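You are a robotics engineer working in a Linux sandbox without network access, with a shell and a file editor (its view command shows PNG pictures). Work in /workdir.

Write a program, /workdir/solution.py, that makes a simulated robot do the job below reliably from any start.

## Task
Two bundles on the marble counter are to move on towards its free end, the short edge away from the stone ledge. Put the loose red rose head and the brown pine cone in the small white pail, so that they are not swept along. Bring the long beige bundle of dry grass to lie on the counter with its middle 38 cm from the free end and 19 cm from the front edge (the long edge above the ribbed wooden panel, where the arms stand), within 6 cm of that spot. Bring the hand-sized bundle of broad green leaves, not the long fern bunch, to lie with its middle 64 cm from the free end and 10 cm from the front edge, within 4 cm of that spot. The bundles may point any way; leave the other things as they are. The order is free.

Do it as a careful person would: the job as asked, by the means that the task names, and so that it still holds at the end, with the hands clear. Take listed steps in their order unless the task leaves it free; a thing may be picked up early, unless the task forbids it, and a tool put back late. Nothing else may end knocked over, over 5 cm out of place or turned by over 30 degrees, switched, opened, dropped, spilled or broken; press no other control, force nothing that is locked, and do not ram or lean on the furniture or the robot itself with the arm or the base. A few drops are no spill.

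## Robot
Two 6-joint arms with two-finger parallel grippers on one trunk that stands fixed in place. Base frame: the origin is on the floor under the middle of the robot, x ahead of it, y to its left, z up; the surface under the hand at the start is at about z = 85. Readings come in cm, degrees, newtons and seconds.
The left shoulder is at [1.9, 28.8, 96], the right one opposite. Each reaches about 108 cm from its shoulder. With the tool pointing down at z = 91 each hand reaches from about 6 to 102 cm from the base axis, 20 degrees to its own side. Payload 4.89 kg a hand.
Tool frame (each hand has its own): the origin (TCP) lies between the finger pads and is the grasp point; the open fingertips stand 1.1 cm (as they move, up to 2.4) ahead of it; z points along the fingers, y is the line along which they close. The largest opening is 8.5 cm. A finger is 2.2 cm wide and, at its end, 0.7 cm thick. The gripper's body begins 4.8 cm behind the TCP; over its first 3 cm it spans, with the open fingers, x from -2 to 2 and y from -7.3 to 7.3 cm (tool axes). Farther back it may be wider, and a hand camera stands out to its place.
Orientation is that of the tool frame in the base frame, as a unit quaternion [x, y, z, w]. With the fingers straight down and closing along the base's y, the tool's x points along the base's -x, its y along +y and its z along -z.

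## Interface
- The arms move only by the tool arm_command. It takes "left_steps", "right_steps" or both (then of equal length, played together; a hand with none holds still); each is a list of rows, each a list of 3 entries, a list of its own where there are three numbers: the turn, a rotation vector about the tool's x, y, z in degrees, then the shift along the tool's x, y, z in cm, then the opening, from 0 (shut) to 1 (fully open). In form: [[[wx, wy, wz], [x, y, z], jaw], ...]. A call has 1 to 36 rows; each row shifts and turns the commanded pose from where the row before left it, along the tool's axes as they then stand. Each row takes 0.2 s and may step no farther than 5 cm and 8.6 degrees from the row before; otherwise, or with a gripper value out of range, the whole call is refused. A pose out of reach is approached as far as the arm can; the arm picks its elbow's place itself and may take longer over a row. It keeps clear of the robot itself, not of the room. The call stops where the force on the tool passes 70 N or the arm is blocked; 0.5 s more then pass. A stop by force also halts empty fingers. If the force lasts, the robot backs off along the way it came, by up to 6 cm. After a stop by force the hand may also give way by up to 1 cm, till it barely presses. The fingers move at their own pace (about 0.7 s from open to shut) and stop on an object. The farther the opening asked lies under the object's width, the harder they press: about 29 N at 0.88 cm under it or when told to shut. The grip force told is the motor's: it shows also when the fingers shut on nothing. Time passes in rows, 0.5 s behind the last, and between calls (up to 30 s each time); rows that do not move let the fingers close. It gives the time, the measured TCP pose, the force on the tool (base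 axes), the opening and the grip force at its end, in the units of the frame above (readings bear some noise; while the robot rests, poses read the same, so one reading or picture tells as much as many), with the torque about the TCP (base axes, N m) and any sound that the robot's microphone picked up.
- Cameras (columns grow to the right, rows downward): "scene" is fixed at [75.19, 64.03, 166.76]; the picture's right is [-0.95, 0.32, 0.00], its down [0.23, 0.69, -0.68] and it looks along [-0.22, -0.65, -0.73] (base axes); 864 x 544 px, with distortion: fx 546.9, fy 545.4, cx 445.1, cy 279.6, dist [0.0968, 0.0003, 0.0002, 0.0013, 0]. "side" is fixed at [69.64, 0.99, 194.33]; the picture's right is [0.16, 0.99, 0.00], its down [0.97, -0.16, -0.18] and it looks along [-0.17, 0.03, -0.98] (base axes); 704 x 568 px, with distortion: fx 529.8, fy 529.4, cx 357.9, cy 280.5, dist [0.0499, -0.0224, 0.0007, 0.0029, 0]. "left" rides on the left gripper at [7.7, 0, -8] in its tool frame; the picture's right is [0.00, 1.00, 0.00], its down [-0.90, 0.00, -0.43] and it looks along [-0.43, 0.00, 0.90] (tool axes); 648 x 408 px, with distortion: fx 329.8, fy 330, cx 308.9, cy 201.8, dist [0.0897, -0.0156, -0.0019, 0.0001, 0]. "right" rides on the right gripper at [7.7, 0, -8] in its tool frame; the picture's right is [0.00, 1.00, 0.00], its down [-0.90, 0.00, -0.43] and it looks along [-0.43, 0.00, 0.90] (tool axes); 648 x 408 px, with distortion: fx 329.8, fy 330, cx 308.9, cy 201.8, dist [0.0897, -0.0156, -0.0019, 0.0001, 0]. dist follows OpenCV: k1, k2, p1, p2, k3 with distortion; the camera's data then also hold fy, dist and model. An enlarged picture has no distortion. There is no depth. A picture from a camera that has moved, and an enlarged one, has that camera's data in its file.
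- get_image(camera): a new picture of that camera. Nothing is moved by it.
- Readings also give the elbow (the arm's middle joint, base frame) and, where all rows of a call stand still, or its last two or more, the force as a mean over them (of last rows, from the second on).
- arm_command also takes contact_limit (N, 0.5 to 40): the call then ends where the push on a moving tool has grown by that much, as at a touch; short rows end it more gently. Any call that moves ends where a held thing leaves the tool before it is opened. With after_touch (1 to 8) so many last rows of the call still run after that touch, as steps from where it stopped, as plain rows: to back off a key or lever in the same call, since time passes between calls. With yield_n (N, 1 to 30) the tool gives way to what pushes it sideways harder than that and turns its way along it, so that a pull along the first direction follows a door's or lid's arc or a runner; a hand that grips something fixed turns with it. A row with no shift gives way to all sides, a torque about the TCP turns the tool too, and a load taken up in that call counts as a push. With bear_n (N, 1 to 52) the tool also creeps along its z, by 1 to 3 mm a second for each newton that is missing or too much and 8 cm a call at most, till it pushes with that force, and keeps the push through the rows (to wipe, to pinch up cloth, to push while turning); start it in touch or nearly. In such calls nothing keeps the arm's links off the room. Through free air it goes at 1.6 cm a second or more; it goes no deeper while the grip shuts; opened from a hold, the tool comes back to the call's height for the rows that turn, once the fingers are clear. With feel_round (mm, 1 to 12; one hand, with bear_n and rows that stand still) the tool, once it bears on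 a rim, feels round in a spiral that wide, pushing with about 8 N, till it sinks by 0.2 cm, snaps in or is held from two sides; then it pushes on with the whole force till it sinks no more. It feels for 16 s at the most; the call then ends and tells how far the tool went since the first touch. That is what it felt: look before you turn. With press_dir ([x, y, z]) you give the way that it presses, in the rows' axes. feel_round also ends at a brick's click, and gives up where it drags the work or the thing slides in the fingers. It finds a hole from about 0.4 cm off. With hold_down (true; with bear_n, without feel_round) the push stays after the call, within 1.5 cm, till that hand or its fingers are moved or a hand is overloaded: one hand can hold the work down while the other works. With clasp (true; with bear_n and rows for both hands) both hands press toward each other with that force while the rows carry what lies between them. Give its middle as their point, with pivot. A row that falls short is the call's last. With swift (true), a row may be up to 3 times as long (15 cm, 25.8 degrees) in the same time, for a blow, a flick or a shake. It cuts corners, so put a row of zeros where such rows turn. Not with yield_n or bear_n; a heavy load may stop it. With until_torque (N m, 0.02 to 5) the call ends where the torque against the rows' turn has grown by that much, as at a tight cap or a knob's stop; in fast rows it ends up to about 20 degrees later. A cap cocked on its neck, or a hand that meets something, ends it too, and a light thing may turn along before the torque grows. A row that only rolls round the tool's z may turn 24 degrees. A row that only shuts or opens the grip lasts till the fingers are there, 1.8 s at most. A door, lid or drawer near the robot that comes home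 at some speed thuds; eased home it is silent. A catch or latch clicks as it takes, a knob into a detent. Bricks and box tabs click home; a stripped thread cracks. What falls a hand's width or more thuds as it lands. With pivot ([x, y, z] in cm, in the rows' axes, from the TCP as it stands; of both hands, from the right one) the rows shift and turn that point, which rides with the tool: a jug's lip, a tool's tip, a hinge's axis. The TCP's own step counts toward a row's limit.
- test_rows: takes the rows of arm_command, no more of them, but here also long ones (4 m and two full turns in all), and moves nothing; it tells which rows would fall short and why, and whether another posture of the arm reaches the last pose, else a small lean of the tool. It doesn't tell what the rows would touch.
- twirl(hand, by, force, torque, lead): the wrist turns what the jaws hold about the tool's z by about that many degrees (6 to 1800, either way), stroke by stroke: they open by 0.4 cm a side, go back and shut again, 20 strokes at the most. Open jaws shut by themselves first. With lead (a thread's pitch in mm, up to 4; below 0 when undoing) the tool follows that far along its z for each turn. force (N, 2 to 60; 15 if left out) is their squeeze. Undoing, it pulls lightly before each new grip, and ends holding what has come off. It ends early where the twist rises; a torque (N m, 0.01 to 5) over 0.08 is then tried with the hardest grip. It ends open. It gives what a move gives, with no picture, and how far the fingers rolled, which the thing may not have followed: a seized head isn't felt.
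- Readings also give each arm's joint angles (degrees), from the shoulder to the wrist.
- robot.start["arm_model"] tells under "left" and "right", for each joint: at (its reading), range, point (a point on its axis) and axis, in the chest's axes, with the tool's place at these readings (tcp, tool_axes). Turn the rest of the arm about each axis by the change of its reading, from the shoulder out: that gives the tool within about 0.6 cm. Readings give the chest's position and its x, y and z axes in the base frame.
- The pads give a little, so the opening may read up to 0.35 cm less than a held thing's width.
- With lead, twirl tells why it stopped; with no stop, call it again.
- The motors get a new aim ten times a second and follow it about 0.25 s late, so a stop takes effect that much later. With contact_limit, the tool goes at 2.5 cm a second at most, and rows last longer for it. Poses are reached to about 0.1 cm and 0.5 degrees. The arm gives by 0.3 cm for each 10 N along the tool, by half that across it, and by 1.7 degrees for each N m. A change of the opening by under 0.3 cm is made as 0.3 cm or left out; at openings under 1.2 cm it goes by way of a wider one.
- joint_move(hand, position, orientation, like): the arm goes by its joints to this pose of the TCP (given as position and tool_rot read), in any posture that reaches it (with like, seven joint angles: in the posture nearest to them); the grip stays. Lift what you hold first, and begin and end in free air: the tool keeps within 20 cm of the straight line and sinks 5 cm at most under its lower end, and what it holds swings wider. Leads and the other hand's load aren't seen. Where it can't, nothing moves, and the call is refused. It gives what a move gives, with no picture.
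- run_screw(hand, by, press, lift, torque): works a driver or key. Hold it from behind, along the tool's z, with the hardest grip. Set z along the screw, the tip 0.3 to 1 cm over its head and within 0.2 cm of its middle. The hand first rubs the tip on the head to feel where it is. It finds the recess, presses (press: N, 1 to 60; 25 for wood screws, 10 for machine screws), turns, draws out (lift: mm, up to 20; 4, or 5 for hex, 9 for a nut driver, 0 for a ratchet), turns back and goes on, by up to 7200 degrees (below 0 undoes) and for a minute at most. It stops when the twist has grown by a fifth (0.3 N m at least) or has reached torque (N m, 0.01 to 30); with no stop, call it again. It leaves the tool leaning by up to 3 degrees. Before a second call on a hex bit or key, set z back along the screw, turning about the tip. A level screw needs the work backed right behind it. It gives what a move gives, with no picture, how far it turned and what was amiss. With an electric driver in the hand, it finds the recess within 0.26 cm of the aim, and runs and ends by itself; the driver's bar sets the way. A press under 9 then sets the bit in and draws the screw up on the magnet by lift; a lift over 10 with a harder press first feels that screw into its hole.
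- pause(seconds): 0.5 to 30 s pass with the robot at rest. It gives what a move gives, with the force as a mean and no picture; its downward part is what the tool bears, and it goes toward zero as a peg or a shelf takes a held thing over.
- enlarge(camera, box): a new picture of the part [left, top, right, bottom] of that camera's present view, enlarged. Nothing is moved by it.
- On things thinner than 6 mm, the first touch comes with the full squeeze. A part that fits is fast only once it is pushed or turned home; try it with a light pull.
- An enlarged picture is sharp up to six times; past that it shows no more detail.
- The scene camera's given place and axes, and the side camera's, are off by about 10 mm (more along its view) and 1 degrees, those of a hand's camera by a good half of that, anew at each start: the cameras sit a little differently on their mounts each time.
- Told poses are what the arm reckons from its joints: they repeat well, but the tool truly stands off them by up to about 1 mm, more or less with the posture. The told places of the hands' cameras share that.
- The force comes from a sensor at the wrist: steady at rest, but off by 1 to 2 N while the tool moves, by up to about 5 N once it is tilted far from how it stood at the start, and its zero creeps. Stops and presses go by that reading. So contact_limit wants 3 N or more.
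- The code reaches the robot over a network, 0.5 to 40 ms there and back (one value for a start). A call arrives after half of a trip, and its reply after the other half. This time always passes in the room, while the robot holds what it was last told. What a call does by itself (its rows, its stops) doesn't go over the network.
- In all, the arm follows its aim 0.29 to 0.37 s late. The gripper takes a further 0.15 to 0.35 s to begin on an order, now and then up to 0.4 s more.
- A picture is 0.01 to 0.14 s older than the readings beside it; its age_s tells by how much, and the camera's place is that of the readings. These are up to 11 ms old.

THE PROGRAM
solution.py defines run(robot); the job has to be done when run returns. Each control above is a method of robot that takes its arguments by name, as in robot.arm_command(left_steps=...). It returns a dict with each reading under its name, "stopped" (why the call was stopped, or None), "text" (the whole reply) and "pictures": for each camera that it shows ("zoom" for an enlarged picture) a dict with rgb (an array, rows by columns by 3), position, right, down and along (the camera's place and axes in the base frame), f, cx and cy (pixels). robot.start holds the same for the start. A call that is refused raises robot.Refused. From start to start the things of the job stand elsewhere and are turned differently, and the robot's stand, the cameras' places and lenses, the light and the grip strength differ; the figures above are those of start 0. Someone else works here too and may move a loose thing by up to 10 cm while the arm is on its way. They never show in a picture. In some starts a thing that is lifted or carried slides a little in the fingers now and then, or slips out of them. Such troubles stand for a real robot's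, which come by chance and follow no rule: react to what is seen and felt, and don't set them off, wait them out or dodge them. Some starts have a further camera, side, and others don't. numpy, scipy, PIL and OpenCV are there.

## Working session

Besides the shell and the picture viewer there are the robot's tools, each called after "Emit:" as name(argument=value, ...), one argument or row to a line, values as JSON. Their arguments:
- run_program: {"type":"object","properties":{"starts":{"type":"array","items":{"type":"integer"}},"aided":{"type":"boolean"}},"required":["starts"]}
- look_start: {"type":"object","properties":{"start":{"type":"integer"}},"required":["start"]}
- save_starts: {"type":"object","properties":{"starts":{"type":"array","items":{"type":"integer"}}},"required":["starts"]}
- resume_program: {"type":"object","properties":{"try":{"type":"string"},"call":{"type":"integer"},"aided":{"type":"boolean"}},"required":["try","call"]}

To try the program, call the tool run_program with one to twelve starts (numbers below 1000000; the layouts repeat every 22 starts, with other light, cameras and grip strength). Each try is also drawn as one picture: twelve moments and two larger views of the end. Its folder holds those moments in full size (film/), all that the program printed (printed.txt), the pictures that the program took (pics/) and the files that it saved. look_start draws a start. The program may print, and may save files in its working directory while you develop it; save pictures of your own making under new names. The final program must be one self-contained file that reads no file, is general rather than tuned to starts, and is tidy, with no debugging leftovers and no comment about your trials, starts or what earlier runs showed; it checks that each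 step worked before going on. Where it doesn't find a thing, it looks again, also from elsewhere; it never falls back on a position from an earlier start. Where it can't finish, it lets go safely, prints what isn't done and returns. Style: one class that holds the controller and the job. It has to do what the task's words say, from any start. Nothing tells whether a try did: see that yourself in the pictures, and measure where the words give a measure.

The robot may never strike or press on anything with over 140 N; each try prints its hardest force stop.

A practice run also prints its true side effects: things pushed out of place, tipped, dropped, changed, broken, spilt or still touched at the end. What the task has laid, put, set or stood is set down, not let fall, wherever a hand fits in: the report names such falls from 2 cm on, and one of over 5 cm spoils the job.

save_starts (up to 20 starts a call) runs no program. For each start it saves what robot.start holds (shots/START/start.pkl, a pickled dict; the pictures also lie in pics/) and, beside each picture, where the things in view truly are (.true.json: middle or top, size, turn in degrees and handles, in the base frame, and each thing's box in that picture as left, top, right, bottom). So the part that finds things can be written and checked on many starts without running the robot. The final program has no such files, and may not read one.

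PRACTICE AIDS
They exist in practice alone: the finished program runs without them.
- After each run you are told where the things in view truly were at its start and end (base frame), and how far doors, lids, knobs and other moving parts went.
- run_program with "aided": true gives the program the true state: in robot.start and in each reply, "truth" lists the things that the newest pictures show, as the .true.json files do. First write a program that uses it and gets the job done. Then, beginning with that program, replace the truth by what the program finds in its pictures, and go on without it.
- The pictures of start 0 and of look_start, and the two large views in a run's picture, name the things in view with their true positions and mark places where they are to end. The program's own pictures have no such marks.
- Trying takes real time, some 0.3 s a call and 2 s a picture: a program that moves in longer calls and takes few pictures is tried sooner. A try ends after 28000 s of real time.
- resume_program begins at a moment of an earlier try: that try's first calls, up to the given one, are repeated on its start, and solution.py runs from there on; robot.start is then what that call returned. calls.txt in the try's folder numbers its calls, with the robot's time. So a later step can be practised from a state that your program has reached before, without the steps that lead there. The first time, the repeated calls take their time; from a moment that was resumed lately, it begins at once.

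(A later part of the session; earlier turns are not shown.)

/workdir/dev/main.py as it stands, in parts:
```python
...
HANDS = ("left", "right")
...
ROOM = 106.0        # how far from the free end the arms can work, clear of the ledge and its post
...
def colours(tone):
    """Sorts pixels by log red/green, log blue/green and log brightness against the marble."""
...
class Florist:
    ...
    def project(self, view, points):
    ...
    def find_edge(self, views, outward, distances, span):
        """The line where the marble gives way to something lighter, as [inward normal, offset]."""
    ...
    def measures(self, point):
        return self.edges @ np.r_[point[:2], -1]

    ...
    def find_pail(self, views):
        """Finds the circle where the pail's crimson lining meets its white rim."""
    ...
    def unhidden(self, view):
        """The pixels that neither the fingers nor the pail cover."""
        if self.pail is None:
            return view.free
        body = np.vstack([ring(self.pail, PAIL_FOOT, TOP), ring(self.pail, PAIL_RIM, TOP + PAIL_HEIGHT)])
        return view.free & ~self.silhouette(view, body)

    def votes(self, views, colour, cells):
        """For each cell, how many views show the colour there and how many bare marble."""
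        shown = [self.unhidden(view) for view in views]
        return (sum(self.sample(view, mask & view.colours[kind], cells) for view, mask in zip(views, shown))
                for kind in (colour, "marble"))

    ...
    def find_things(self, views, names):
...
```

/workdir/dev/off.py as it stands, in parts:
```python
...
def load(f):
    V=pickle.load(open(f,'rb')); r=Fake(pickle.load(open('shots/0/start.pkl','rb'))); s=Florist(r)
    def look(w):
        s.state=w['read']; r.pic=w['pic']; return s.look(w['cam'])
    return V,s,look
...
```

```bash
cd /workdir && sed -n 381,720p dev/main.py
```

```text
        if self.jaw[hand] < OPEN:
            self.set_jaw(hand, OPEN)

    def take_turn(self, hand):
        """Gets the other hand out of this one's way."""
        self.park(HANDS[1 - HANDS.index(hand)])
        return hand

    # ---- Cameras ----

    def camera(self, view, mount=None):
        """The camera's place and axes (as rows), corrected for how it sits on its mount."""
        mount = self.mount[view.hand] if mount is None else mount
        return view.origin + mount[:3] @ view.axes, rotation(mount[3:]) @ view.axes

    def project(self, view, points):
        origin, axes = self.camera(view)
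        local = (points - origin) @ axes.T
        x, y = (local[..., i] / np.maximum(local[..., 2], 0.1) for i in (0, 1))
        square = np.minimum(x * x + y * y, 1.6)
        k1, k2, p1, p2 = view.dist[:4]
        gain = 1 + k1 * square + k2 * square ** 2 + 2 * np.clip(p1 * y + p2 * x, -0.01, 0.01)
        pixels = np.stack([x * gain + p2 * square, y * gain + p1 * square], -1) * view.focal + view.middle
        return pixels.clip(-2e4, 2e4).astype(np.float32)

    def sample(self, view, image, points):
        """The image's values at a grid of points; zero outside the picture."""
        return cv2.remap(image.astype(np.float32), self.project(view, points), None, cv2.INTER_LINEAR)

    def silhouette(self, view, *hulls):
        """The pixels that convex bodies cover."""
        mask = np.zeros(view.tone.shape[:2], np.uint8)
        for points in hulls:
            cv2.fillConvexPoly(mask, cv2.convexHull(self.project(view, points).astype(np.int32)), 1)
        return mask > 0

    def mask_fingers(self, view):
        view.free = ~ndimage.maximum_filter(self.silhouette(view, *view.fingers), 13)

    def look(self, hand):
        """A picture from a hand's camera, with its pixels sorted by colour."""
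        picture = self.robot.get_image(camera=hand)["pictures"][hand]
        pose = self.pose(hand)
        logs = np.log(cv2.GaussianBlur(picture["rgb"].astype(np.float32), (0, 0), 0.8) + 8)
        view = SimpleNamespace(
            hand=hand, origin=np.array(picture["position"]), dist=picture["dist"],
            axes=np.array([picture[key] for key in ("right", "down", "along")]),
            focal=np.array([picture["f"], picture["fy"]]), middle=np.array([picture["cx"], picture["cy"]]),
            fingers=pose[:3] + corners(hand_boxes(self.state[hand + "_grip_width"])[:6]) @ attitude(pose).T,
            tone=np.stack([logs[..., 0] - logs[..., 1], logs[..., 2] - logs[..., 1], logs.max(-1)], -1))
        self.mask_fingers(view)
        plain = view.free & (abs(view.tone[..., 0] - 0.1) < 0.25) & (abs(view.tone[..., 1] + 0.2) < 0.3)
        counter = grid(np.arange(42, 100, 0.5), np.arange(-40, 52, 0.5), TOP)
        marble = self.sample(view, view.tone, counter)[self.sample(view, plain, counter) > 0.99]
        view.tone -= np.median(marble if len(marble) > 100 else view.tone[plain], axis=0)
        view.colours = colours(view.tone)
        return view

    def look_at(self, hand, point, offset):
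        """Looks at a point from as nearly above as the arm allows, past whatever stands near."""
        obstacles, options = self.obstacles(), []
        for turn in TURNS:
            pose = self.within_reach(hand, np.r_[point, self.heading(hand, point) + turn, 0, 0], offset)
            if pose is None:
                continue
            sight = pose[:3] + attitude(pose) @ [7.7, 0, -8] - point
            sight /= np.linalg.norm(sight)
            blocked = max(0, 3 - obstacles.tree.query(point + np.arange(8, 20)[:, None] * sight)[0].min())
            options.append((20 * (1 - sight[2]) + blocked + self.effort(hand, pose), hand, [pose], OPEN))
        self.travel(hand, self.choose(options, obstacles, room=4).pose)
        return self.look(hand)

    def calibrate(self, views):
        """Finds how the cameras sit on their mounts by matching the marble's veins between views."""
        cells = grid(np.arange(35, 95, 0.16), np.arange(-45, 60, 0.16), TOP)
        patch, slack, charts, matches = 22, 16, [], []
        for view in views:
            light = self.sample(view, view.tone[..., 2], cells)
            plain = self.sample(view, view.free & view.colours["marble"], cells) > 0.5
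            charts.append((cv2.GaussianBlur(light, (0, 0), 1) - cv2.GaussianBlur(light, (0, 0), 5),
                           ndimage.minimum_filter(plain & (abs(light) < 0.5), 2 * patch + 5)))
        wide = patch + slack
        for pair in itertools.combinations(range(len(views)), 2):
            (first, first_plain), (second, second_plain) = (charts[i] for i in pair)
            for x, y in itertools.product(*(range(wide, size - wide, 24) for size in first.shape)):
                if first_plain[x, y] and second_plain[x, y]:
                    score = cv2.matchTemplate(second[x - wide:x + wide + 1, y - wide:y + wide + 1],
                                              first[x - patch:x + patch + 1, y - patch:y + patch + 1],
                                              cv2.TM_CCOEFF_NORMED)
                    dx, dy = np.unravel_index(score.argmax(), score.shape)
                    if score.max() > 0.65:
                        matches.append((pair, (cells[x, y], cells[x + dx - slack, y + dy - slack])))
        if len(matches) < 30:
            raise RuntimeError("too little of the marble is in view")
        pairs, places = map(np.array, zip(*matches))

        def cameras(mounts):
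            placed = [self.camera(view, mounts[HANDS.index(view.hand)]) for view in views]
            return (np.array(part)[pairs] for part in zip(*placed))

        origins, axes = cameras([self.mount[hand] for hand in HANDS])
        rays = np.einsum("nkab,nkb->nka", axes, places - origins)

        def mismatch(mounts):
            origin, turned = cameras(mounts.reshape(2, 6))
            ways = np.einsum("nkab,nka->nkb", turned, rays)
            hits = origin + ways * (TOP - origin[..., 2:]) / ways[..., 2:]
            return np.r_[(hits[:, 0] - hits[:, 1])[:, :2].ravel() / 0.12, mounts / 0.6]

        rough = least_squares(mismatch, np.zeros(12), loss="soft_l1").x
        self.mount = dict(zip(HANDS, least_squares(mismatch, rough, loss="cauchy").x.reshape(2, 6)))
        for view in views:
            self.mask_fingers(view)

    # ---- Finding things ----

    def find_edge(self, views, outward, distances, span):
        """The line where the marble gives way to something lighter, as [inward normal, offset]."""
        outward, along = np.array(outward), np.abs(outward[::-1])
        distances, span = np.arange(*distances, 0.15), np.arange(*span)
        cells = grid(distances, span, TOP)
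        cells[..., :2] = cells[..., :2] @ [outward, along]
        light = np.ma.array([self.sample(view, view.tone[..., 2], cells) for view in views],
                            mask=[self.sample(view, view.free, cells) < 0.99 for view in views])
        rise = np.ma.median(light[:, 4:] - light[:, :-4], axis=0).filled(0)
        rows, columns = np.indices(rise.shape)
        lines = []
        for slope in np.arange(-0.2, 0.2, 0.004):
            sheared = ndimage.map_coordinates(rise, [rows + slope * span / 0.15, columns], order=1)
            score = np.percentile(sheared, 35, axis=1)
            lines.append((score.max(), slope, distances[score.argmax() + 2]))
        score, slope, distance = max(lines)
        if score < 0.08:
            raise RuntimeError("an edge of the counter is not in view")
        return np.r_[slope * along - outward, -distance] / np.hypot(1, slope)

    def on_counter(self, measures):
        """The places with these (from the free end, from the front edge) measures."""
        return (measures + self.edges[:, 2]) @ np.linalg.inv(self.edges[:, :2]).T

    def measures(self, point):
        return self.edges @ np.r_[point[:2], -1]

    def chart(self, height, cell=CELL):
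        """A grid over the counter at some height above it."""
        cells = grid(np.arange(-3, 122, cell), np.arange(-1, 82, cell), TOP + height)
        cells[..., :2] = self.on_counter(cells[..., :2])
        return cells

    def find_pail(self, views):
        """Finds the circle where the pail's crimson lining meets its white rim."""
        cells = self.chart(PAIL_HEIGHT)
        votes = sum(self.sample(view, view.free * (2.0 * view.colours["lining"] - 1), cells) for view in views)
        seen = sum(self.sample(view, view.free, cells) for view in views)
        radius = np.hypot(*np.mgrid[-30:31, -30:31]) * CELL - PAIL_MOUTH
        inner, outer = (radius > -0.9) & (radius <= 0), (radius > 0) & (radius < 0.9)
        score = cv2.filter2D(votes / np.maximum(seen, 1), -1, inner / inner.sum() - outer / outer.sum())
        if score.max() < 0.7:
            return False
        self.pail = cells.reshape(-1, 3)[score.argmax()]
        return True

    def unhidden(self, view):
        """The pixels that neither the fingers nor the pail cover."""
        if self.pail is None:
            return view.free
        body = np.vstack([ring(self.pail, PAIL_FOOT, TOP), ring(self.pail, PAIL_RIM, TOP + PAIL_HEIGHT)])
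        return view.free & ~self.silhouette(view, body)

    def votes(self, views, colour, cells):
        """For each cell, how many views show the colour there and how many bare marble."""
        shown = [self.unhidden(view) for view in views]
        return (sum(self.sample(view, mask & view.colours[kind], cells) for view, mask in zip(views, shown))
                for kind in (colour, "marble"))

    def patches(self, views, name, height):
        """The patches of a thing's colour and size on a level, those best seen first."""
        cells = self.chart(height)
        coloured, bare = self.votes(views, name, cells)
        mask = ndimage.binary_closing(coloured > np.maximum(0.5, 1.2 * bare), iterations=THINGS[name].gaps)
        labels, _ = ndimage.label(ndimage.binary_opening(ndimage.binary_fill_holes(mask), iterations=2))
        areas = np.bincount(labels.ravel()) * CELL ** 2
        least, most = THINGS[name].area
        found = [labels == label for label in np.flatnonzero((areas > least) & (areas < most)) if label]
        return [cells[patch][:, :2] for patch in sorted(found, key=lambda patch: -coloured[patch].sum())]

    def describe(self, outline, height):
        """A thing from its outline: its middle, its long axis and its length."""
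        mean = outline.mean(0)
        axis = np.linalg.eigh(np.cov(outline.T))[1][:, 1]
        ends = np.percentile((outline - mean) @ axis, [0.2, 99.8])
        return SimpleNamespace(outline=outline, middle=np.r_[mean + ends.mean() * axis, TOP + height],
                               axis=axis, length=np.ptp(ends))

    def find_things(self, views, names):
        for name in names:
            height = THINGS[name].middle
            found = [self.describe(outline, height) for outline in self.patches(views, name, height)]
            found = [thing for thing in found if (thing.length > 60 if name == "grass" else thing.length < 17)
                     and self.measures(thing.middle)[0] < ROOM
                     and sum(np.linalg.norm(thing.middle - lead) < 2 for lead in self.false_leads) < 2]
            self.things.pop(name, None)
            if found:
                self.things[name] = found[0]

    def find_bystanders(self, views):
        """Carves the other things out of their silhouettes: as upright columns, but for overhanging fronds."""
        layers = np.array([self.chart(height, 1.0) for height in np.arange(1.5, 24, 1.5)])
        coloured, bare = self.votes(views, "bystander", np.vstack(layers))
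        solid = ((coloured > 1.5) & (bare < 0.6)).reshape(layers.shape[:3])
        solid = ndimage.binary_closing(np.pad(solid, 1))[1:-1, 1:-1, 1:-1]
        solid[0] |= solid[1]
        solid = np.logical_and.accumulate(solid)
        low, fronds = np.vstack(layers[:6]), np.zeros_like(solid)
        green, _ = self.votes(views, "fronds", low)
        seen = sum(self.sample(view, self.unhidden(view), low) for view in views)
        fronds[:6] = (green > np.maximum(1.5, 0.85 * seen)).reshape(fronds[:6].shape)
        shell = (solid | fronds) & ~ndimage.binary_erosion(solid | fronds)
        for name, thing in self.things.items():
            apart = cKDTree(thing.outline).query(layers[0, ..., :2])[0] > 2
            shell &= apart | (fronds & (name == "grass"))
        self.bystanders = layers[shell]

    def trim_bystanders(self, name, reach):
        """Carved shapes err on the large side: this lets a hand go down by touch where they leave no room."""
        gaps = cKDTree(self.things[name].outline).query(self.bystanders[:, :2])[0]
        self.bystanders = self.bystanders[gaps > reach] - [0, 0, 3]

    def survey(self, stations, shift=0):
        for hand in HANDS:
            if self.pose(hand)[2] < TOP + 33 or self.jaw[hand] < OPEN:
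                self.park(hand)
        views = []
        for station in stations:
            self.move_both({hand: np.add(station[hand], [-shift, shift, 0, 3 * shift, 0, 0]) for hand in HANDS})
            views += [self.look(hand) for hand in HANDS]
        return views

    def find_counter(self, shift):
        """Calibrates the cameras and finds the counter's edges and all that is on it."""
        views = self.survey(SURVEY, shift)
        self.calibrate(views)
        self.edges = np.array([self.find_edge(views, (0, 1), (35, 85), (44, 88)),
                               self.find_edge(views, (-1, 0), (-55, -15), (-35, 45)) - [0, 0, TRIM]])
        self.take_stock(THINGS, views)

    def take_stock(self, names, views=None):
        """Finds the pail and the named things; for any that is missing, looks from straight above too."""
        views = self.overview = views or self.survey(SURVEY)
        found = self.find_pail(views)
        self.find_things(views, names)
        self.find_bystanders(views)
        for measures in itertools.product((90, 68, 46, 22), (14, 36, 56)):
            if found and all(name in self.things for name in names):
                break
            point = np.r_[self.on_counter(measures), TOP]
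            views.append(self.look_at(self.take_turn(self.handiest(point)), point, (0, 0, 30)))
            found = self.find_pail(views)
            self.find_things(views, names)

    def sighting(self, view, name, near):
        """The thing's outline in one view, on the level of the point that it should be near."""
        outlines = self.patches([view], name, near[2] - TOP)
        outline = min(outlines, key=lambda patch: np.linalg.norm(patch.mean(0) - near[:2]), default=None)
        if outline is None or np.linalg.norm(outline.mean(0) - near[:2]) > 15:
            raise RuntimeError("it is no longer where it was seen")
        return outline

    def inspect(self, hand, name):
        """Measures a small thing from two sides; returns the views."""
        near = self.things[name].middle
        self.false_leads.append(near)
        views = [self.look_at(hand, near, (0, side, 24)) for side in (-4, 4)]
        origins = np.array([self.camera(view)[0] for view in views])
        rays = np.array([np.r_[self.sighting(view, name, near).mean(0), near[2]] for view in views]) - origins
        lengths = np.linalg.lstsq((rays * [[1], [-1]]).T, origins[1] - origins[0], rcond=None)[0]
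        ends = origins + lengths[:, None] * rays
        middle = ends.mean(0)
        if np.linalg.norm(ends[0] - ends[1]) > 0.7 or not TOP - 1.5 < middle[2] < TOP + 9:
            raise RuntimeError("the two views of it disagree")
        self.false_leads.pop()
        middle[2] = max(middle[2], TOP + 1.4)
        outline = np.vstack([self.sighting(view, name, middle) for view in views])
        self.things[name] = self.describe(outline, middle[2] - TOP)
        self.things[name].middle = middle
        self.find_bystanders(self.overview + views)
        return views

    def shows(self, view, name, points):
        """The share of the visible ones among these points that has one of the thing's colours."""
        its = view.colours[name] | (view.colours["calyx"] & (name == "rose"))
        coloured, seen = (self.sample(view, mask, points[None]).sum() for mask in (view.free & its, view.free))
        return coloured / max(seen, 1)

    def in_pail(self, name, side=0):
        """Looks into the pail for a thing."""
        if self.pail is None:
            raise RuntimeError("the pail has not been found")
        view = self.look_at(self.take_turn(self.handiest(self.pail)), self.pail, (2, side, 12))
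        if not self.find_pail([view]):
            raise RuntimeError("the pail is no longer where it was seen")
        mouth = self.silhouette(view, ring(self.pail, PAIL_MOUTH - 0.4, self.pail[2]))
        mask = ndimage.binary_opening(view.colours[name + " in pail"] & mouth & view.free, iterations=2)
        cells = self.chart(2.5)
        floor = np.linalg.norm(cells[..., :2] - self.pail[:2], axis=-1) < PAIL_MOUTH
        return self.sample(view, mask, cells)[floor].sum() * CELL ** 2 > 0.4 * THINGS[name].area[0]

    # ---- Steps of the job ----

    def clear_of_counter(self, pose, opening):
        """The pose, drawn back so that the fingers pass just over the counter as they close."""
        up = attitude(pose)[2]
        lowest = min((hand_boxes(width) * up).min(1).sum(1).min() for width in np.linspace(3, opening, 4))
        return backed(pose, max(0, (pose[2] + lowest - TOP - 0.25) / up[2]))

    def confirm(self, hand, name):
        """Sees that a thing still lies as it did."""
        thing = self.things[name]
        outline = np.c_[thing.outline, np.full(len(thing.outline), thing.middle[2])]
        if self.shows(self.look(hand), name, outline) < 0.62:
            raise RuntimeError("it has moved")

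    def approach(self, name, plan, within=1.0):
        """Hovers over a planned pose and, if the thing is still there, goes down gently."""
        hand = self.take_turn(plan.hand)
        self.set_jaw(hand, plan.opening)
        self.travel(hand, backed(plan.pose))
        self.confirm(hand, name)
        self.move(hand, [plan.pose], step=0.5, within=within, contact_limit=4)

    def misfit(self, name, views):
        """The price of closing along a direction: along the rose's axis is best, and across the cone's."""
        thing = self.things[name]
        if name == "cone":
            narrowest = np.std(thing.outline @ unit(bearing(thing.axis) + 90))
            return lambda way: 8 * (np.std(thing.outline @ way) - narrowest)
        cells = self.chart(thing.middle[2] - TOP)
        green, _ = self.votes(views, "calyx", cells)
        offsets = cells[..., :2] - thing.middle[:2]
        green *= np.linalg.norm(offsets, axis=-1) < 3.2
```

```bash
cd /workdir && sed -n 721,1030p dev/main.py; cat dev/c15.py
```

```text
        calyx = np.tensordot(green, offsets) / (green.sum() + 5)
        return lambda way: 2.5 * abs(way[0] * calyx[1] - way[1] * calyx[0])

    def beneath(self, name):
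        """The bundles that a small thing lies on."""
        middle = self.things[name].middle
        return [bundle for bundle in GOALS if bundle in self.things and middle[2] > TOP + 2
                and cKDTree(self.things[bundle].outline).query(middle[:2])[0] < 0.7]

    def perched(self, name):
        return bool(self.beneath(name)) or self.things[name].middle[2] > TOP + 3.6

    def failures(self, name):
        """The yaws of the tool in those attempts that left a thing where it now lies."""
        return [yaw for place, yaw in self.tried if np.linalg.norm(place - self.things[name].middle) < 2.5]

    def level(self, name):
        """The height at which to take a small thing so that the fingertips pass over what it lies on."""
        if not self.perched(name):
            return TOP + 1.8
        return self.things[name].middle[2] + (1.3, 1.9, 0.7)[len(self.failures(name)) % 3]

    def low_poses(self, hands, point, opening):
        """The ways to bring a hand down to a point, as (cost, hand, pose)."""
        for hand, (size, way) in itertools.product(hands, LEANS):
            for pose in self.postures(hand, point, size * unit(way)):
                low = self.clear_of_counter(pose, opening)
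                shortfall = np.linalg.norm(low[:3] - point)
                if shortfall < 1.6 and np.hypot(*low[4:]) < 60:
                    yield self.effort(hand, low) + 2 * shortfall, hand, low

    def grips(self, name, misfit, usual):
        """The options to close round a small thing, for the hands that can take it to the pail."""
        point, failures = np.r_[self.things[name].middle[:2], self.level(name)], self.failures(name)
        hands = [hand for hand in HANDS if self.cheapest(self.releases(hand, 4.0), self.obstacles(), room=1.2)]
        for opening in (OPEN, 7.2, 6.0):
            for cost, hand, pose in self.low_poses(hands, point, opening):
                askew = misfit(attitude(pose)[:2, 1])
                if name == "cone" and askew > 1.5 and np.hypot(*pose[4:]) > 10:
                    continue
                yield (cost + askew + alike(failures, pose) + 0.3 * (OPEN - opening) + 2 * (hand != usual), hand,
                       [backed(pose) + [0, 0, 8, 0, 0, 0], backed(pose), pose], opening)

    def ways_out(self, name, obstacles, distance):
        """The directions in which a small thing can be moved into the open, as (cost, way)."""
        for way in map(unit, range(0, 360, 30)):
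            track = self.things[name].middle + np.linspace(2, distance, 5)[:, None] * np.r_[way, 0]
            gaps = obstacles.tree.query(track)[0]
            if gaps.min() > 1.5 and self.measures(track[-1]).min() > 6:
                yield 3 * way[0] - min(gaps[-1], 7), way

    def nudges(self, name, obstacles, distance=10):
        """The options to push a small thing from behind; each path leads back to where the push begins."""
        thing, level = self.things[name], self.level(name)
        for price, way in self.ways_out(name, obstacles, distance):
            rear = thing.middle[:2] + (min((thing.outline - thing.middle[:2]) @ way) - 2.3) * way
            for cost, hand, pose in self.low_poses(HANDS, np.r_[rear, level], 1.5):
                end = pose + np.r_[distance * way, 0, 0, 0, 0]
                if pose[4:] @ way > -12 and self.stretch(hand, backed(end)) < 0.99:
                    yield price + cost, hand, [backed(end), end, pose, backed(pose), pose], 1.5

    def nudge(self, name, plan):
        above, end = plan.path[:2]
        self.approach(name, plan)
        self.move(plan.hand, [end, above], step=0.5, contact_limit=4)

    def drags(self, name, misfit, obstacles, distance=7):
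        """The options to draw a small thing out of a corner, with a fingertip on either side of its top."""
        ways, failures = list(self.ways_out(name, obstacles, distance)), self.failures(name)
        for hand, (size, side) in itertools.product(HANDS, LEANS):
            for pose in self.postures(hand, self.things[name].middle + [0, 0, 1.3], size * unit(side))[::2]:
                pose, line = backed(pose, 2.3), attitude(pose)[:, 1]
                cost = self.effort(hand, pose) + 5 * abs(line[2]) + misfit(line[:2]) + 2 * alike(failures, pose)
                for price, way in ways:
                    end = pose + np.r_[distance * way, 0, 0, 0, 0]
                    if self.stretch(hand, backed(end)) < 0.99:
                        yield (price + cost - 4 * abs(line[:2] @ way), hand,
                               [end, pose, pose + [0, 0, 2.2, 0, 0, 0]], STRADDLE)

    def drag(self, name, plan):
        """Rests two fingertips lightly on a thing and draws it along; the plan's path leads back to the thing."""
        hand = plan.hand
        self.approach(name, plan)
        if not self.feel_down(hand, plan.pose - [0, 0, 4, 0, 0, 0], 0.15):
            raise RuntimeError("the fingers met nothing")
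        self.confirm(hand, name)
        touch = self.pose(hand)
        path = [touch + np.r_[(stop - plan.pose)[:2], 0, 0, 0, 0] for stop in plan.path[-2::-1]]
        self.move(hand, [touch] * 6 + path, step=0.5, within=3.0, bear_n=5, press_dir=(-attitude(touch)[2]).tolist())
        self.let_go(hand, SLACK)

    def take_hold(self, name, plan):
        """Grips a small thing and lifts it a little."""
        hand, middle = plan.hand, self.things[name].middle
        self.approach(name, plan, within=0.4)
        if self.shows(self.look(hand), name, ring(middle, 1.0, middle[2])) < 0.3:
            raise RuntimeError("it is not between the fingers")
        if name == "rose":
            self.squeeze_gently(hand)
        else:
            self.squeeze(hand, 4.6, 2.2)
        if self.perched(name) and self.state[hand + "_grip_width"] > 4.3:
            raise RuntimeError("the fingers met what it lies on")
        self.taken_from[hand] = plan.pose
        del self.things[name]
        self.move(hand, [backed(plan.pose)], step=1.2, within=2.0)

    def releases(self, hand, width):
        """The options to open a little in the pail's mouth; the lower the better."""
        return [(self.effort(hand, pose) - 0.3 * depth, hand, [backed(pose), pose], width + SLACK)
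                for depth in np.arange(-1, 5, 0.5) for pose in self.postures(hand, self.pail - [0, 0, depth])]

    def plan_release(self, hand):
        return self.choose(self.releases(hand, self.state[hand + "_grip_width"]), self.obstacles(), room=1.2).pose

    def carry_low(self, hand, release):
        """Keeps close to the counter as far as the pail's near side, where a thing cannot drop out of reach."""
        start, options = self.pose(hand), []
        start[2] = max(start[2], TOP + 10)
        for side, radius, detour in itertools.product((0, -25, 25), (12, 14, 17), (0, 4, 8, 12)):
            beside = np.r_[self.pail[:2] + radius * unit(180 + side), TOP + 10, release[3:]]
            midway = (start + beside) / 2
            midway[:2] += detour * unit(bearing(midway[:2] - self.pail[:2]))
            if max(self.stretch(hand, pose) for pose in (start, midway, beside)) < 0.99:
                options.append((0.02 * abs(side) + 0.3 * radius + 0.1 * detour, hand, [start, midway, beside],
                                self.state[hand + "_grip_width"]))
        plan = self.cheapest(options, self.obstacles(), room=2.5)
        if plan:
            self.move(hand, plan.path, step=3.5)

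    def put_in_pail(self, hand):
        release = self.plan_release(hand)
        self.carry_low(hand, release)
        for _ in range(4):
            aim = self.pail
            self.travel(hand, backed(release, 10), step=3.5, room=2)
            if not (self.find_pail([self.look(hand)]) or self.find_pail([self.look_at(hand, aim, (0, 0, 22))])):
                break
            if np.linalg.norm(self.pail - aim) < 0.8:
                release[:3] += self.pail - aim
                self.move(hand, [backed(release), release], step=0.5, contact_limit=4)
                self.let_go(hand, SLACK)
                self.set_jaw(hand, OPEN)
                return
            release = self.plan_release(hand)
        raise RuntimeError("the pail is no longer where it was seen")

    def carry_off(self, name, plan):
        self.take_hold(name, plan)
        self.put_in_pail(plan.hand)

    def stow(self, name):
        """Puts a small thing in the pail or, where it cannot be gripped, pushes or draws it into the open."""
        if name not in self.things or self.pail is None:
            raise RuntimeError("it or the pail has not been found")
        usual = self.take_turn(self.handiest(self.things[name].middle, self.pail))
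        misfit = self.misfit(name, self.inspect(usual, name))
        first = max(0, len(self.failures(name)) % 5 - 2)
        for least in (0.4, 0.1):
            obstacles = self.obstacles(name, *self.beneath(name))
            means = [(self.carry_off, self.grips(name, misfit, usual)), (self.nudge, self.nudges(name, obstacles)),
                     (self.drag, self.drags(name, misfit, obstacles))]
            for step, options in means[first:] + means[:first]:
                plan = self.cheapest(options, obstacles, least=least)
                if plan:
                    self.tried.append((self.things[name].middle, plan.pose[3]))
                    return step(name, plan)
            self.trim_bystanders(name, 2)
        raise RuntimeError("there is no room for a hand")

    def goal(self, name):
        return self.on_counter(GOALS[name][:2])

    def error(self, name):
        """How far a bundle lies from its goal."""
        if name not in self.things:
            return np.inf
        return np.linalg.norm(self.things[name].middle[:2] - self.goal(name))

    def plan_swing(self):
        """The turn with which the grass passes everything and leaves room for the leaves."""
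        grass, goal = self.things["grass"], self.goal("grass")
        obstacles, body = self.obstacles("grass"), grass.outline[::20] - grass.middle[:2]

        def price(swing):
            sweep = np.array([body @ rotation([0, 0, share * swing])[:2, :2].T + (1 - share) * grass.middle[:2]
                              + share * goal for share in np.linspace(0.2, 1, 5)])
            gaps, nearest = obstacles.tree.query(np.insert(sweep, 2, TOP + 2, axis=-1))
            crowding = np.maximum(0, 3 - gaps - 4 * obstacles.give[nearest]).max(1).sum()
            room = np.linalg.norm(sweep[-1] - self.goal("leaves"), axis=1).min()
            return 0.05 * abs(swing) + crowding + max(0, 10 - room)

        return min(range(-40, 41, 2), key=price)

    def slide_grass(self):
        """Takes the grass near its middle and slides it over the counter to its goal."""
        grass, goal, swing = self.things["grass"], self.goal("grass"), self.plan_swing()
        hand = self.handiest(grass.middle, goal)
        places = (grass.outline - grass.middle[:2]) @ grass.axis

        def carried(grip):
            arm = rotation([0, 0, swing])[:2, :2] @ (grip[:2] - grass.middle[:2])
            return np.r_[goal + arm, grip[2] + 0.2, grip[3] + swing, 0, 0]

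        options = []
        for place, flip, opening in itertools.product(range(-12, 13, 3), (0, 180), (OPEN, 7.5)):
            point = grass.outline[abs(places - place) < 2].mean(0)
            heading = self.heading(hand, point)
            turn = wrap(bearing(grass.axis) + flip - heading)
            grip = self.clear_of_counter(np.r_[point, TOP + 2.6, heading + turn, 0, 0], opening)
            if max(abs(turn), abs(carried(grip)[3] - self.heading(hand, carried(grip)))) < 160:
                cost = self.effort(hand, grip) + 0.1 * abs(place) + 0.3 * (OPEN - opening)
                options.append((cost, hand, [backed(grip), grip], opening))
        plan = self.choose(options, self.obstacles("grass"))
        self.approach("grass", plan)
        self.squeeze(hand, 6.6, 0.5)
        self.move(hand, [plan.pose + [0, 0, 0.2, 0, 0, 0], carried(plan.pose)], step=0.5, contact_limit=15)
        self.let_go(hand, 2.5)

    def slide_leaves(self):
        """Draws the leaves forwards, away from the grass, and then to their goal."""
        goal = self.goal("leaves")
        hand = self.take_turn(self.handiest(self.things["leaves"].middle, goal))
        self.inspect(hand, "leaves")
        middle = self.things["leaves"].middle
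        from_end, from_front = self.measures(middle)
        stops = (goal, self.on_counter([from_end, min(from_front, GOALS["leaves"][1])]), middle[:2])
        options = [(self.effort(hand, pose), hand, [np.r_[stop, pose[2:]] for stop in stops], STRADDLE)
                   for pose in self.postures(hand, np.r_[middle[:2], TOP + 8.5])]
        plan = self.cheapest(options, self.obstacles("leaves"), room=4)
        if not plan:
            self.trim_bystanders("leaves", 5)
            plan = self.choose(options, self.obstacles("leaves"), room=4)
        self.drag("leaves", plan)

    # ---- The job ----

    def recover(self):
        """Sets down what a hand still holds, lets go and draws back."""
        for hand in HANDS:
            origin = self.taken_from.pop(hand, None)
            if origin is not None:
                self.travel(hand, backed(origin), step=3)
                self.feel_down(hand, origin, 0.5)
            if self.pose(hand)[2] < TOP + PAIL_HEIGHT + 3:
                self.let_go(hand, SLACK)
            self.park(hand)

    def attempt(self, step, *arguments):
        """Runs a step; if it fails, says why and makes the hands safe."""
        try:
            return step(*arguments)
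        except (RuntimeError, self.robot.Refused) as trouble:
            print(" ".join([step.__name__, *(word for word in arguments if isinstance(word, str))]) + ":", trouble)
        try:
            self.recover()
        except (RuntimeError, self.robot.Refused) as trouble:
            print("recover:", trouble)
        return None

    def fill_pail(self, name):
        for count in range(TRIES):
            self.attempt(self.stow, name)
            if self.attempt(self.in_pail, name, (0, 3, -3)[count % 3]):
                self.things.pop(name, None)
                return True
            self.attempt(self.take_stock, [name, *(other for other in self.things if other != name)])
        return False

    def move_bundles(self):
        """Moves and measures the bundles until both lie well within their tolerances."""
        steps, tries = {"grass": self.slide_grass, "leaves": self.slide_leaves}, dict.fromkeys(GOALS, 0)
        while True:
            self.attempt(self.take_stock, list(GOALS))
            astray = [name for name, (_, _, tolerance) in GOALS.items()
                      if self.error(name) > 0.4 * tolerance and tries[name] < TRIES]
            if not astray:
                return
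            name = min(astray, key=tries.get)
            tries[name] += 1
            if name in self.things:
                self.attempt(steps[name])

    def work(self):
        for shift in (0, 5, -5):
            if self.edges is None:
                self.attempt(self.find_counter, shift)
        if self.edges is None:
            print("Not done: the counter's edges were not found, so nothing was moved.")
            return
        outside = ["cone", "rose"]
        for _ in range(2):
            outside = [name for name in outside if not self.fill_pail(name)]
            self.move_bundles()
            self.false_leads.clear()
            if not outside:
                break
        self.attempt(self.recover)
        undone = [f"the {name} is not in the pail" for name in outside]
        undone += [f"the bundle of {name} is not at its place" for name, (_, _, tolerance) in GOALS.items()
                   if self.error(name) > tolerance]
        print("Not done: " + "; ".join(undone) + "." if undone else "Done.")


def run(robot):
    Florist(robot).work()
import sys; sys.path.insert(0,'dev')
from off import *
from multiprocessing import Pool
def one(run):
    out=[]
    V,s,look=load(f'runs/{run}/views.pkl'); s.mount,s.edges=pickle.load(open(f'runs/{run}/cal.pkl','rb'))
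    i=0; seen=[]
    while i+10<=len(V):
        if all(V[i+k]['tag'].endswith(('take_stock','find_counter')) and V[i+k]['cam']==HANDS[k%2] for k in range(10)):
            T=V[i+9]['truth']; t=np.array(T['rose head']['centre']); P=T['dye pail']['centre']
            key=np.r_[t,T['pine cone']['centre'][:2] if np.linalg.norm(np.subtract(T['pine cone']['centre'],P)[:2])<6 and 0 else [0,0]]
            if not any(np.linalg.norm(key-k)<1 for k in seen):
                seen.append(key); views=[look(w) for w in V[i:i+10]]; s.find_pail(views); s.things={}; s.find_things(views,['rose','cone'])
                for n in('rose','cone'):
                    c=np.array(T[NAMES[n]]['centre']); inside=np.linalg.norm(c[:2]-P[:2])<6 or c[2]<80; th=s.things.get(n)
                    out.append((run,i,n,inside,np.nan if th is None else np.linalg.norm(th.middle[:2]-c[:2]),np.nan if th is None else len(th.outline)/16,c.tolist()))
            i+=10
        else: i+=1
    return out
if __name__=='__main__':
    runs=[r.split('/')[1] for r in sorted(glob.glob('runs/0[23]*/cal.pkl'))]
    with Pool() as P: R=sum(P.map(one,runs,1),[])
    for n in('rose','cone'):
        O=np.array([r[4:6] for r in R if r[2]==n and not r[3]]); print(n,len(O),'err',np.nanpercentile(O[:,0],[50,90,100]),'area',np.nanpercentile(O[:,1],[0,50,100]))
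        print(' missed',[(r[0],r[1],r[6]) for r in R if r[2]==n and not r[3] and not r[4]<2.5])
        print(' false',[(r[0],r[1],r[4]) for r in R if r[2]==n and r[3] and r[4]==r[4]],'of',sum(r[2]==n and r[3] for r in R))
```

```bash
cd /workdir && cat dev/off.py && cat > dev/c16.py <<'EOF'
import sys; sys.path.insert(0,'dev')
from off import *
from multiprocessing import Pool
def one(run):
    out=[]
    V,s,look=load(f'runs/{run}/views.pkl'); s.mount,s.edges=pickle.load(open(f'runs/{run}/cal.pkl','rb'))
    i=0; n=0
    while i+10<=len(V):
        if all(V[i+k]['tag'].endswith(('take_stock','find_counter')) and V[i+k]['cam']==HANDS[k%2] for k in range(10)):
            T=V[i+9]['truth']; P=T['dye pail']['centre']; c=np.array(T['pine cone']['centre'])
            if (np.linalg.norm(c[:2]-P[:2])<6 or c[2]<80) and n<1:
                n+=1
                views=[look(w) for w in V[i:i+10]]; s.find_pail(views); s.things={}; s.find_things(views,['cone'])
                th=s.things.get('cone')
                if th is not None:
                    near=sorted((np.linalg.norm(np.array(v['centre'])[:2]-th.middle[:2]),k) for k,v in T.items() if 'centre' in v)[:2]
                    out.append((run,i,th.middle.round(1).tolist(),len(th.outline)/16,round(th.length,1),[(round(a,1),b) for a,b in near]))
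            i+=10
        else: i+=1
    return out
if __name__=='__main__':
    runs=[r.split('/')[1] for r in sorted(glob.glob('runs/0[23]*/cal.pkl'))]
    with Pool() as P: R=sum(P.map(one,runs,1),[])
    for r in R: print(r)
EOF
time python3 dev/c16.py
```

```text
import sys,pickle,glob,time; sys.path.insert(0,'dev')
from main import *
np.set_printoptions(precision=2,suppress=True,linewidth=200)
class Fake:
    Refused=ValueError
    def __init__(s,start): s.start=start
    def get_image(s,camera): return {'pictures':{camera:s.pic}}
def load(f):
    V=pickle.load(open(f,'rb')); r=Fake(pickle.load(open('shots/0/start.pkl','rb'))); s=Florist(r)
    def look(w):
        s.state=w['read']; r.pic=w['pic']; return s.look(w['cam'])
    return V,s,look
NAMES={'cone':'pine cone','rose':'rose head','grass':'dry grass bundle','leaves':'bundle of washed leaves'}
if __name__=='__main__':
  ims=[]
  for f in sorted(glob.glob('runs/007_*/views.pkl')):
    V,s,look=load(f); t=time.time(); views=[look(w) for w in V[:8]]
    s.survey=lambda *a: views; s.look_at=lambda *a: views[0]; s.take_turn=lambda h:h
    s.find_counter(0); T=V[7]['truth']; top=T['marble counter']['top']
    print(f[5:16],'goal',s.goal('grass')-[top[0]+5,top[1]+13],'pail',s.pail[:2]-T['dye pail']['centre'][:2],*[f"{n} {th.middle[:2]-T[NAMES[n]]['centre'][:2]} {len(th.outline)/16:.0f} {th.length:.1f}" for n,th in s.things.items()],len(s.bystanders),round(time.time()-t,1),s.plan_swing())
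    im=np.zeros((85*4,130*4,3),np.uint8); O=s.obstacles()
    for p in O.points[np.argsort(O.points[:,2])]:
        c=cv2.applyColorMap(np.uint8([[(p[2]-85)*11]]),cv2.COLORMAP_JET)[0,0].tolist(); x,y=int((p[1]+62)*4),int((p[0]-27)*4); cv2.rectangle(im,(x-2,y-2),(x+2,y+2),c,-1)
    ims.append(im)
  cv2.imwrite('dev/t.png',np.vstack([np.hstack(ims[i:i+2]) for i in range(0,8,2)]))
('022_start12', 35, [101.0, 11.0, 87.2], 8.0, np.float64(4.9), [(np.float64(18.1), 'blue small tape dispenser roll'), (np.float64(20.0), 'small tape dispenser')])
('026_start149', 22, [118.6, 11.2, 87.2], 9.625, np.float64(5.7), [(np.float64(25.1), 'blue small tape dispenser roll'), (np.float64(27.1), 'small tape dispenser')])
('028_start143', 22, [119.3, 9.2, 87.2], 13.5625, np.float64(5.6), [(np.float64(25.0), 'blue small tape dispenser roll'), (np.float64(27.1), 'small tape dispenser')])
('028_start149', 66, [118.6, 11.6, 87.2], 12.1875, np.float64(5.6), [(np.float64(25.0), 'blue small tape dispenser roll'), (np.float64(27.0), 'small tape dispenser')])
('028_start150', 22, [103.9, 16.5, 87.2], 6.5625, np.float64(3.5), [(np.float64(13.7), 'rose head'), (np.float64(15.4), 'pine cone')])
('030_start149', 127, [118.6, 11.1, 87.2], 9.375, np.float64(5.6), [(np.float64(25.1), 'blue small tape dispenser roll'), (np.float64(27.1), 'small tape dispenser')])
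('034_start143', 96, [119.2, 9.2, 87.2], 12.9375, np.float64(5.3), [(np.float64(24.9), 'blue small tape dispenser roll'), (np.float64(27.0), 'small tape dispenser')])
('036_start140', 111, [103.4, 12.5, 87.2], 8.0625, np.float64(5.4), [(np.float64(15.1), 'blue small tape dispenser roll'), (np.float64(17.0), 'small tape dispenser')])
('036_start143', 111, [119.2, 9.1, 87.2], 14.4375, np.float64(5.6), [(np.float64(25.0), 'blue small tape dispenser roll'), (np.float64(27.0), 'small tape dispenser')])
('036_start153', 111, [113.7, 11.8, 87.2], 15.3125, np.float64(6.9), [(np.float64(25.0), 'blue small tape dispenser roll'), (np.float64(26.3), 'dye pail')])
real	0m31.204s
user	0m46.032s
sys	0m10.768s
```

```bash
cd /workdir && cat > dev/c17.py <<'EOF'
import sys; sys.path.insert(0,'dev')
from off import *
ims=[]
for run,i in (('036_start143',111),('036_start140',111)):
    V,s,look=load(f'runs/{run}/views.pkl'); s.mount,s.edges=pickle.load(open(f'runs/{run}/cal.pkl','rb'))
    views=[look(w) for w in V[i:i+10]]; s.find_pail(views); s.things={}; s.find_things(views,['cone'])
    th=s.things['cone']; print(run,th.middle,s.measures(th.middle),s.pail,V[i+9]['truth']['marble counter'])
    col,bare=s.votes(views,'cone',th.middle[None,None]); print(col,bare)
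    row=[]
    for w,v in zip(V[i:i+10],views):
        p=s.project(v,th.middle[None])[0]
        if 0<p[0]<648 and 0<p[1]<408:
            im=w['pic']['rgb'][...,::-1].copy(); cv2.circle(im,tuple(p.astype(int).tolist()),20,(0,255,0),1); row.append(im)
    row=(row+[np.zeros((408,648,3),np.uint8)]*2)[:2]
    ims.append(np.hstack(row))
cv2.imwrite('dev/t.png',np.vstack(ims))
EOF
python3 dev/c17.py
```

```text
036_start143 [119.19   9.08  87.2 ] [46.92 79.24] [ 87.95 -26.   100.  ] {'name': 'marble counter', 'top': [54.0, 5.0, 85.0], 'size': [40.0, 24.0], 'yaw': -90.0}
[[2.]] [[1.]]
036_start140 [103.44  12.51  87.2 ] [48.29 68.44] [ 81.5   4.8 100. ] {'name': 'marble counter', 'top': [49.0, 10.0, 85.0], 'size': [40.0, 24.0], 'yaw': -90.0}
[[3.]] [[1.]]
```

View /workdir/dev/t.png

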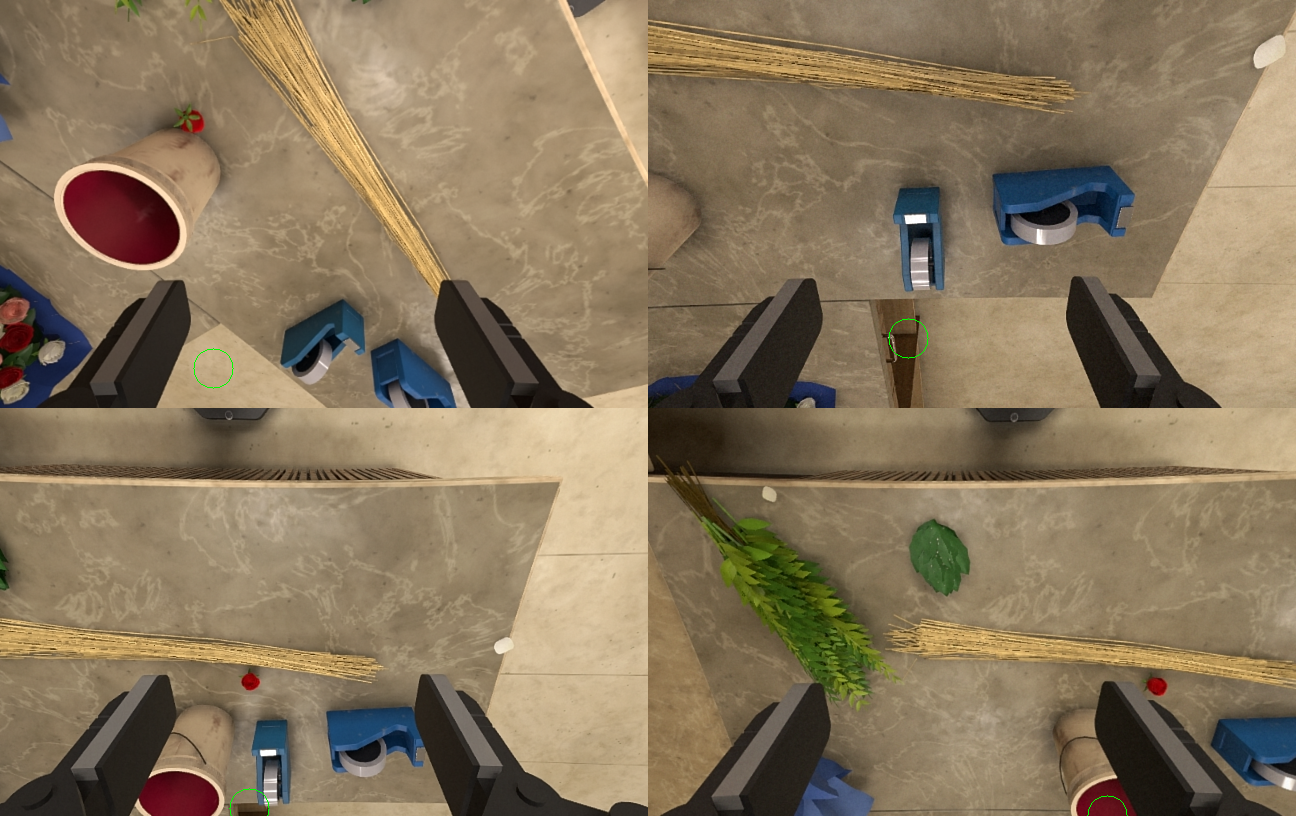

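```bash
cd /workdir && cat > dev/c18.py <<'EOF'
import sys; sys.path.insert(0,'dev')
from off import *
for run,i in (('036_start143',111),('036_start140',111),('036_start153',111)):
    V,s,look=load(f'runs/{run}/views.pkl'); s.mount,s.edges=pickle.load(open(f'runs/{run}/cal.pkl','rb'))
    views=[look(w) for w in V[i:i+10]]; s.find_pail(views)
    e=s.find_edge(views,(1,0),(85,120),(15,40))
    p=np.array([-e[2]/-e[0]*1,0]); y=28; x=(e[2]-e[1]*y)/e[0]
    print(run,e,'back edge measures',s.measures(np.array([x,y])),'pail',s.measures(s.pail))
EOF
python3 dev/c18.py; grep -n "ROOM" dev/main.py
```

```text
036_start143 [  -1.      0.01 -109.59] back edge measures [28.   69.99] pail [82. 48.]
25:ROOM = 106.0        # how far from the free end the arms can work, clear of the ledge and its post
580:                     and self.measures(thing.middle)[0] < ROOMTraceback (most recent call last):
  File "/workdir/dev/c18.py", line 6, in <module>
    e=s.find_edge(views,(1,0),(85,120),(15,40))
  File "/workdir/dev/main.py", line 514, in find_edge
    raise RuntimeError("an edge of the counter is not in view")
RuntimeError: an edge of the counter is not in view
```

```bash
cd /workdir && python3 - <<'EOF'
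s=open('dev/main.py').read()
s=s.replace("ROOM = 106.0        # how far from the free end the arms can work, clear of the ledge and its post",
            "ROOM = (106, 66)    # how far from the free end and the front edge the arms can work on the counter")
s=s.replace("and self.measures(thing.middle)[0] < ROOM\n","and all(self.measures(thing.middle) < ROOM)\n")
open('dev/main.py','w').write(s)
EOF
grep -n ROOM dev/main.py; time python3 dev/c15.py
```

```text
25:ROOM = (106, 66)    # how far from the free end and the front edge the arms can work on the counter
580:                     and all(self.measures(thing.middle) < ROOM)
rose 124 err [0.22 0.36 1.05] area [ 7.81  9.47 13.25]
 missed []
 false [] of 19
cone 52 err [0.15 0.33 0.48] area [17.12 19.84 22.31]
 missed []
 false [('036_start143', 111, np.float64(9.738217237541138))] of 91
real	1m47.266s
user	3m18.728s
sys	0m11.627s
```

```bash
cd /workdir && cat > dev/c17.py <<'EOF'
import sys; sys.path.insert(0,'dev')
from off import *
run,i='036_start143',111
V,s,look=load(f'runs/{run}/views.pkl'); s.mount,s.edges=pickle.load(open(f'runs/{run}/cal.pkl','rb'))
views=[look(w) for w in V[i:i+10]]; s.find_pail(views); s.things={}; s.find_things(views,['cone','rose'])
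th=s.things['cone']; print(run,th.middle,len(th.outline)/16,th.length,s.things['rose'].middle,s.pail,V[i+9]['truth']['rose head']['centre'])
col,bare=s.votes(views,'cone',th.middle[None,None]); print(col,bare)
row=[]
for w,v in zip(V[i:i+10],views):
    p=s.project(v,th.middle[None])[0].astype(int)
    if 0<p[0]<648 and 0<p[1]<408:
        im=w['pic']['rgb'][...,::-1].copy(); m=im.copy(); m[v.colours['cone']&s.unhidden(v)]=(255,0,255)
        cv2.circle(im,tuple(p.tolist()),12,(0,255,0),1)
        crop=lambda a: cv2.resize(cv2.getRectSubPix(a,(90,90),tuple(map(float,p))),None,fx=2,fy=2)
        row.append(np.vstack([crop(im),crop(m)]))
cv2.imwrite('dev/t.png',np.hstack(row))
EOF
python3 dev/c17.py
```

```text
036_start143 [ 80.86 -28.91  87.2 ] 7.5 3.891150928452274 [ 80.44 -29.23  86.7 ] [ 87.95 -26.   100.  ] [80.6, -29.3, 86.5]
[[0.78]] [[0.]]
```

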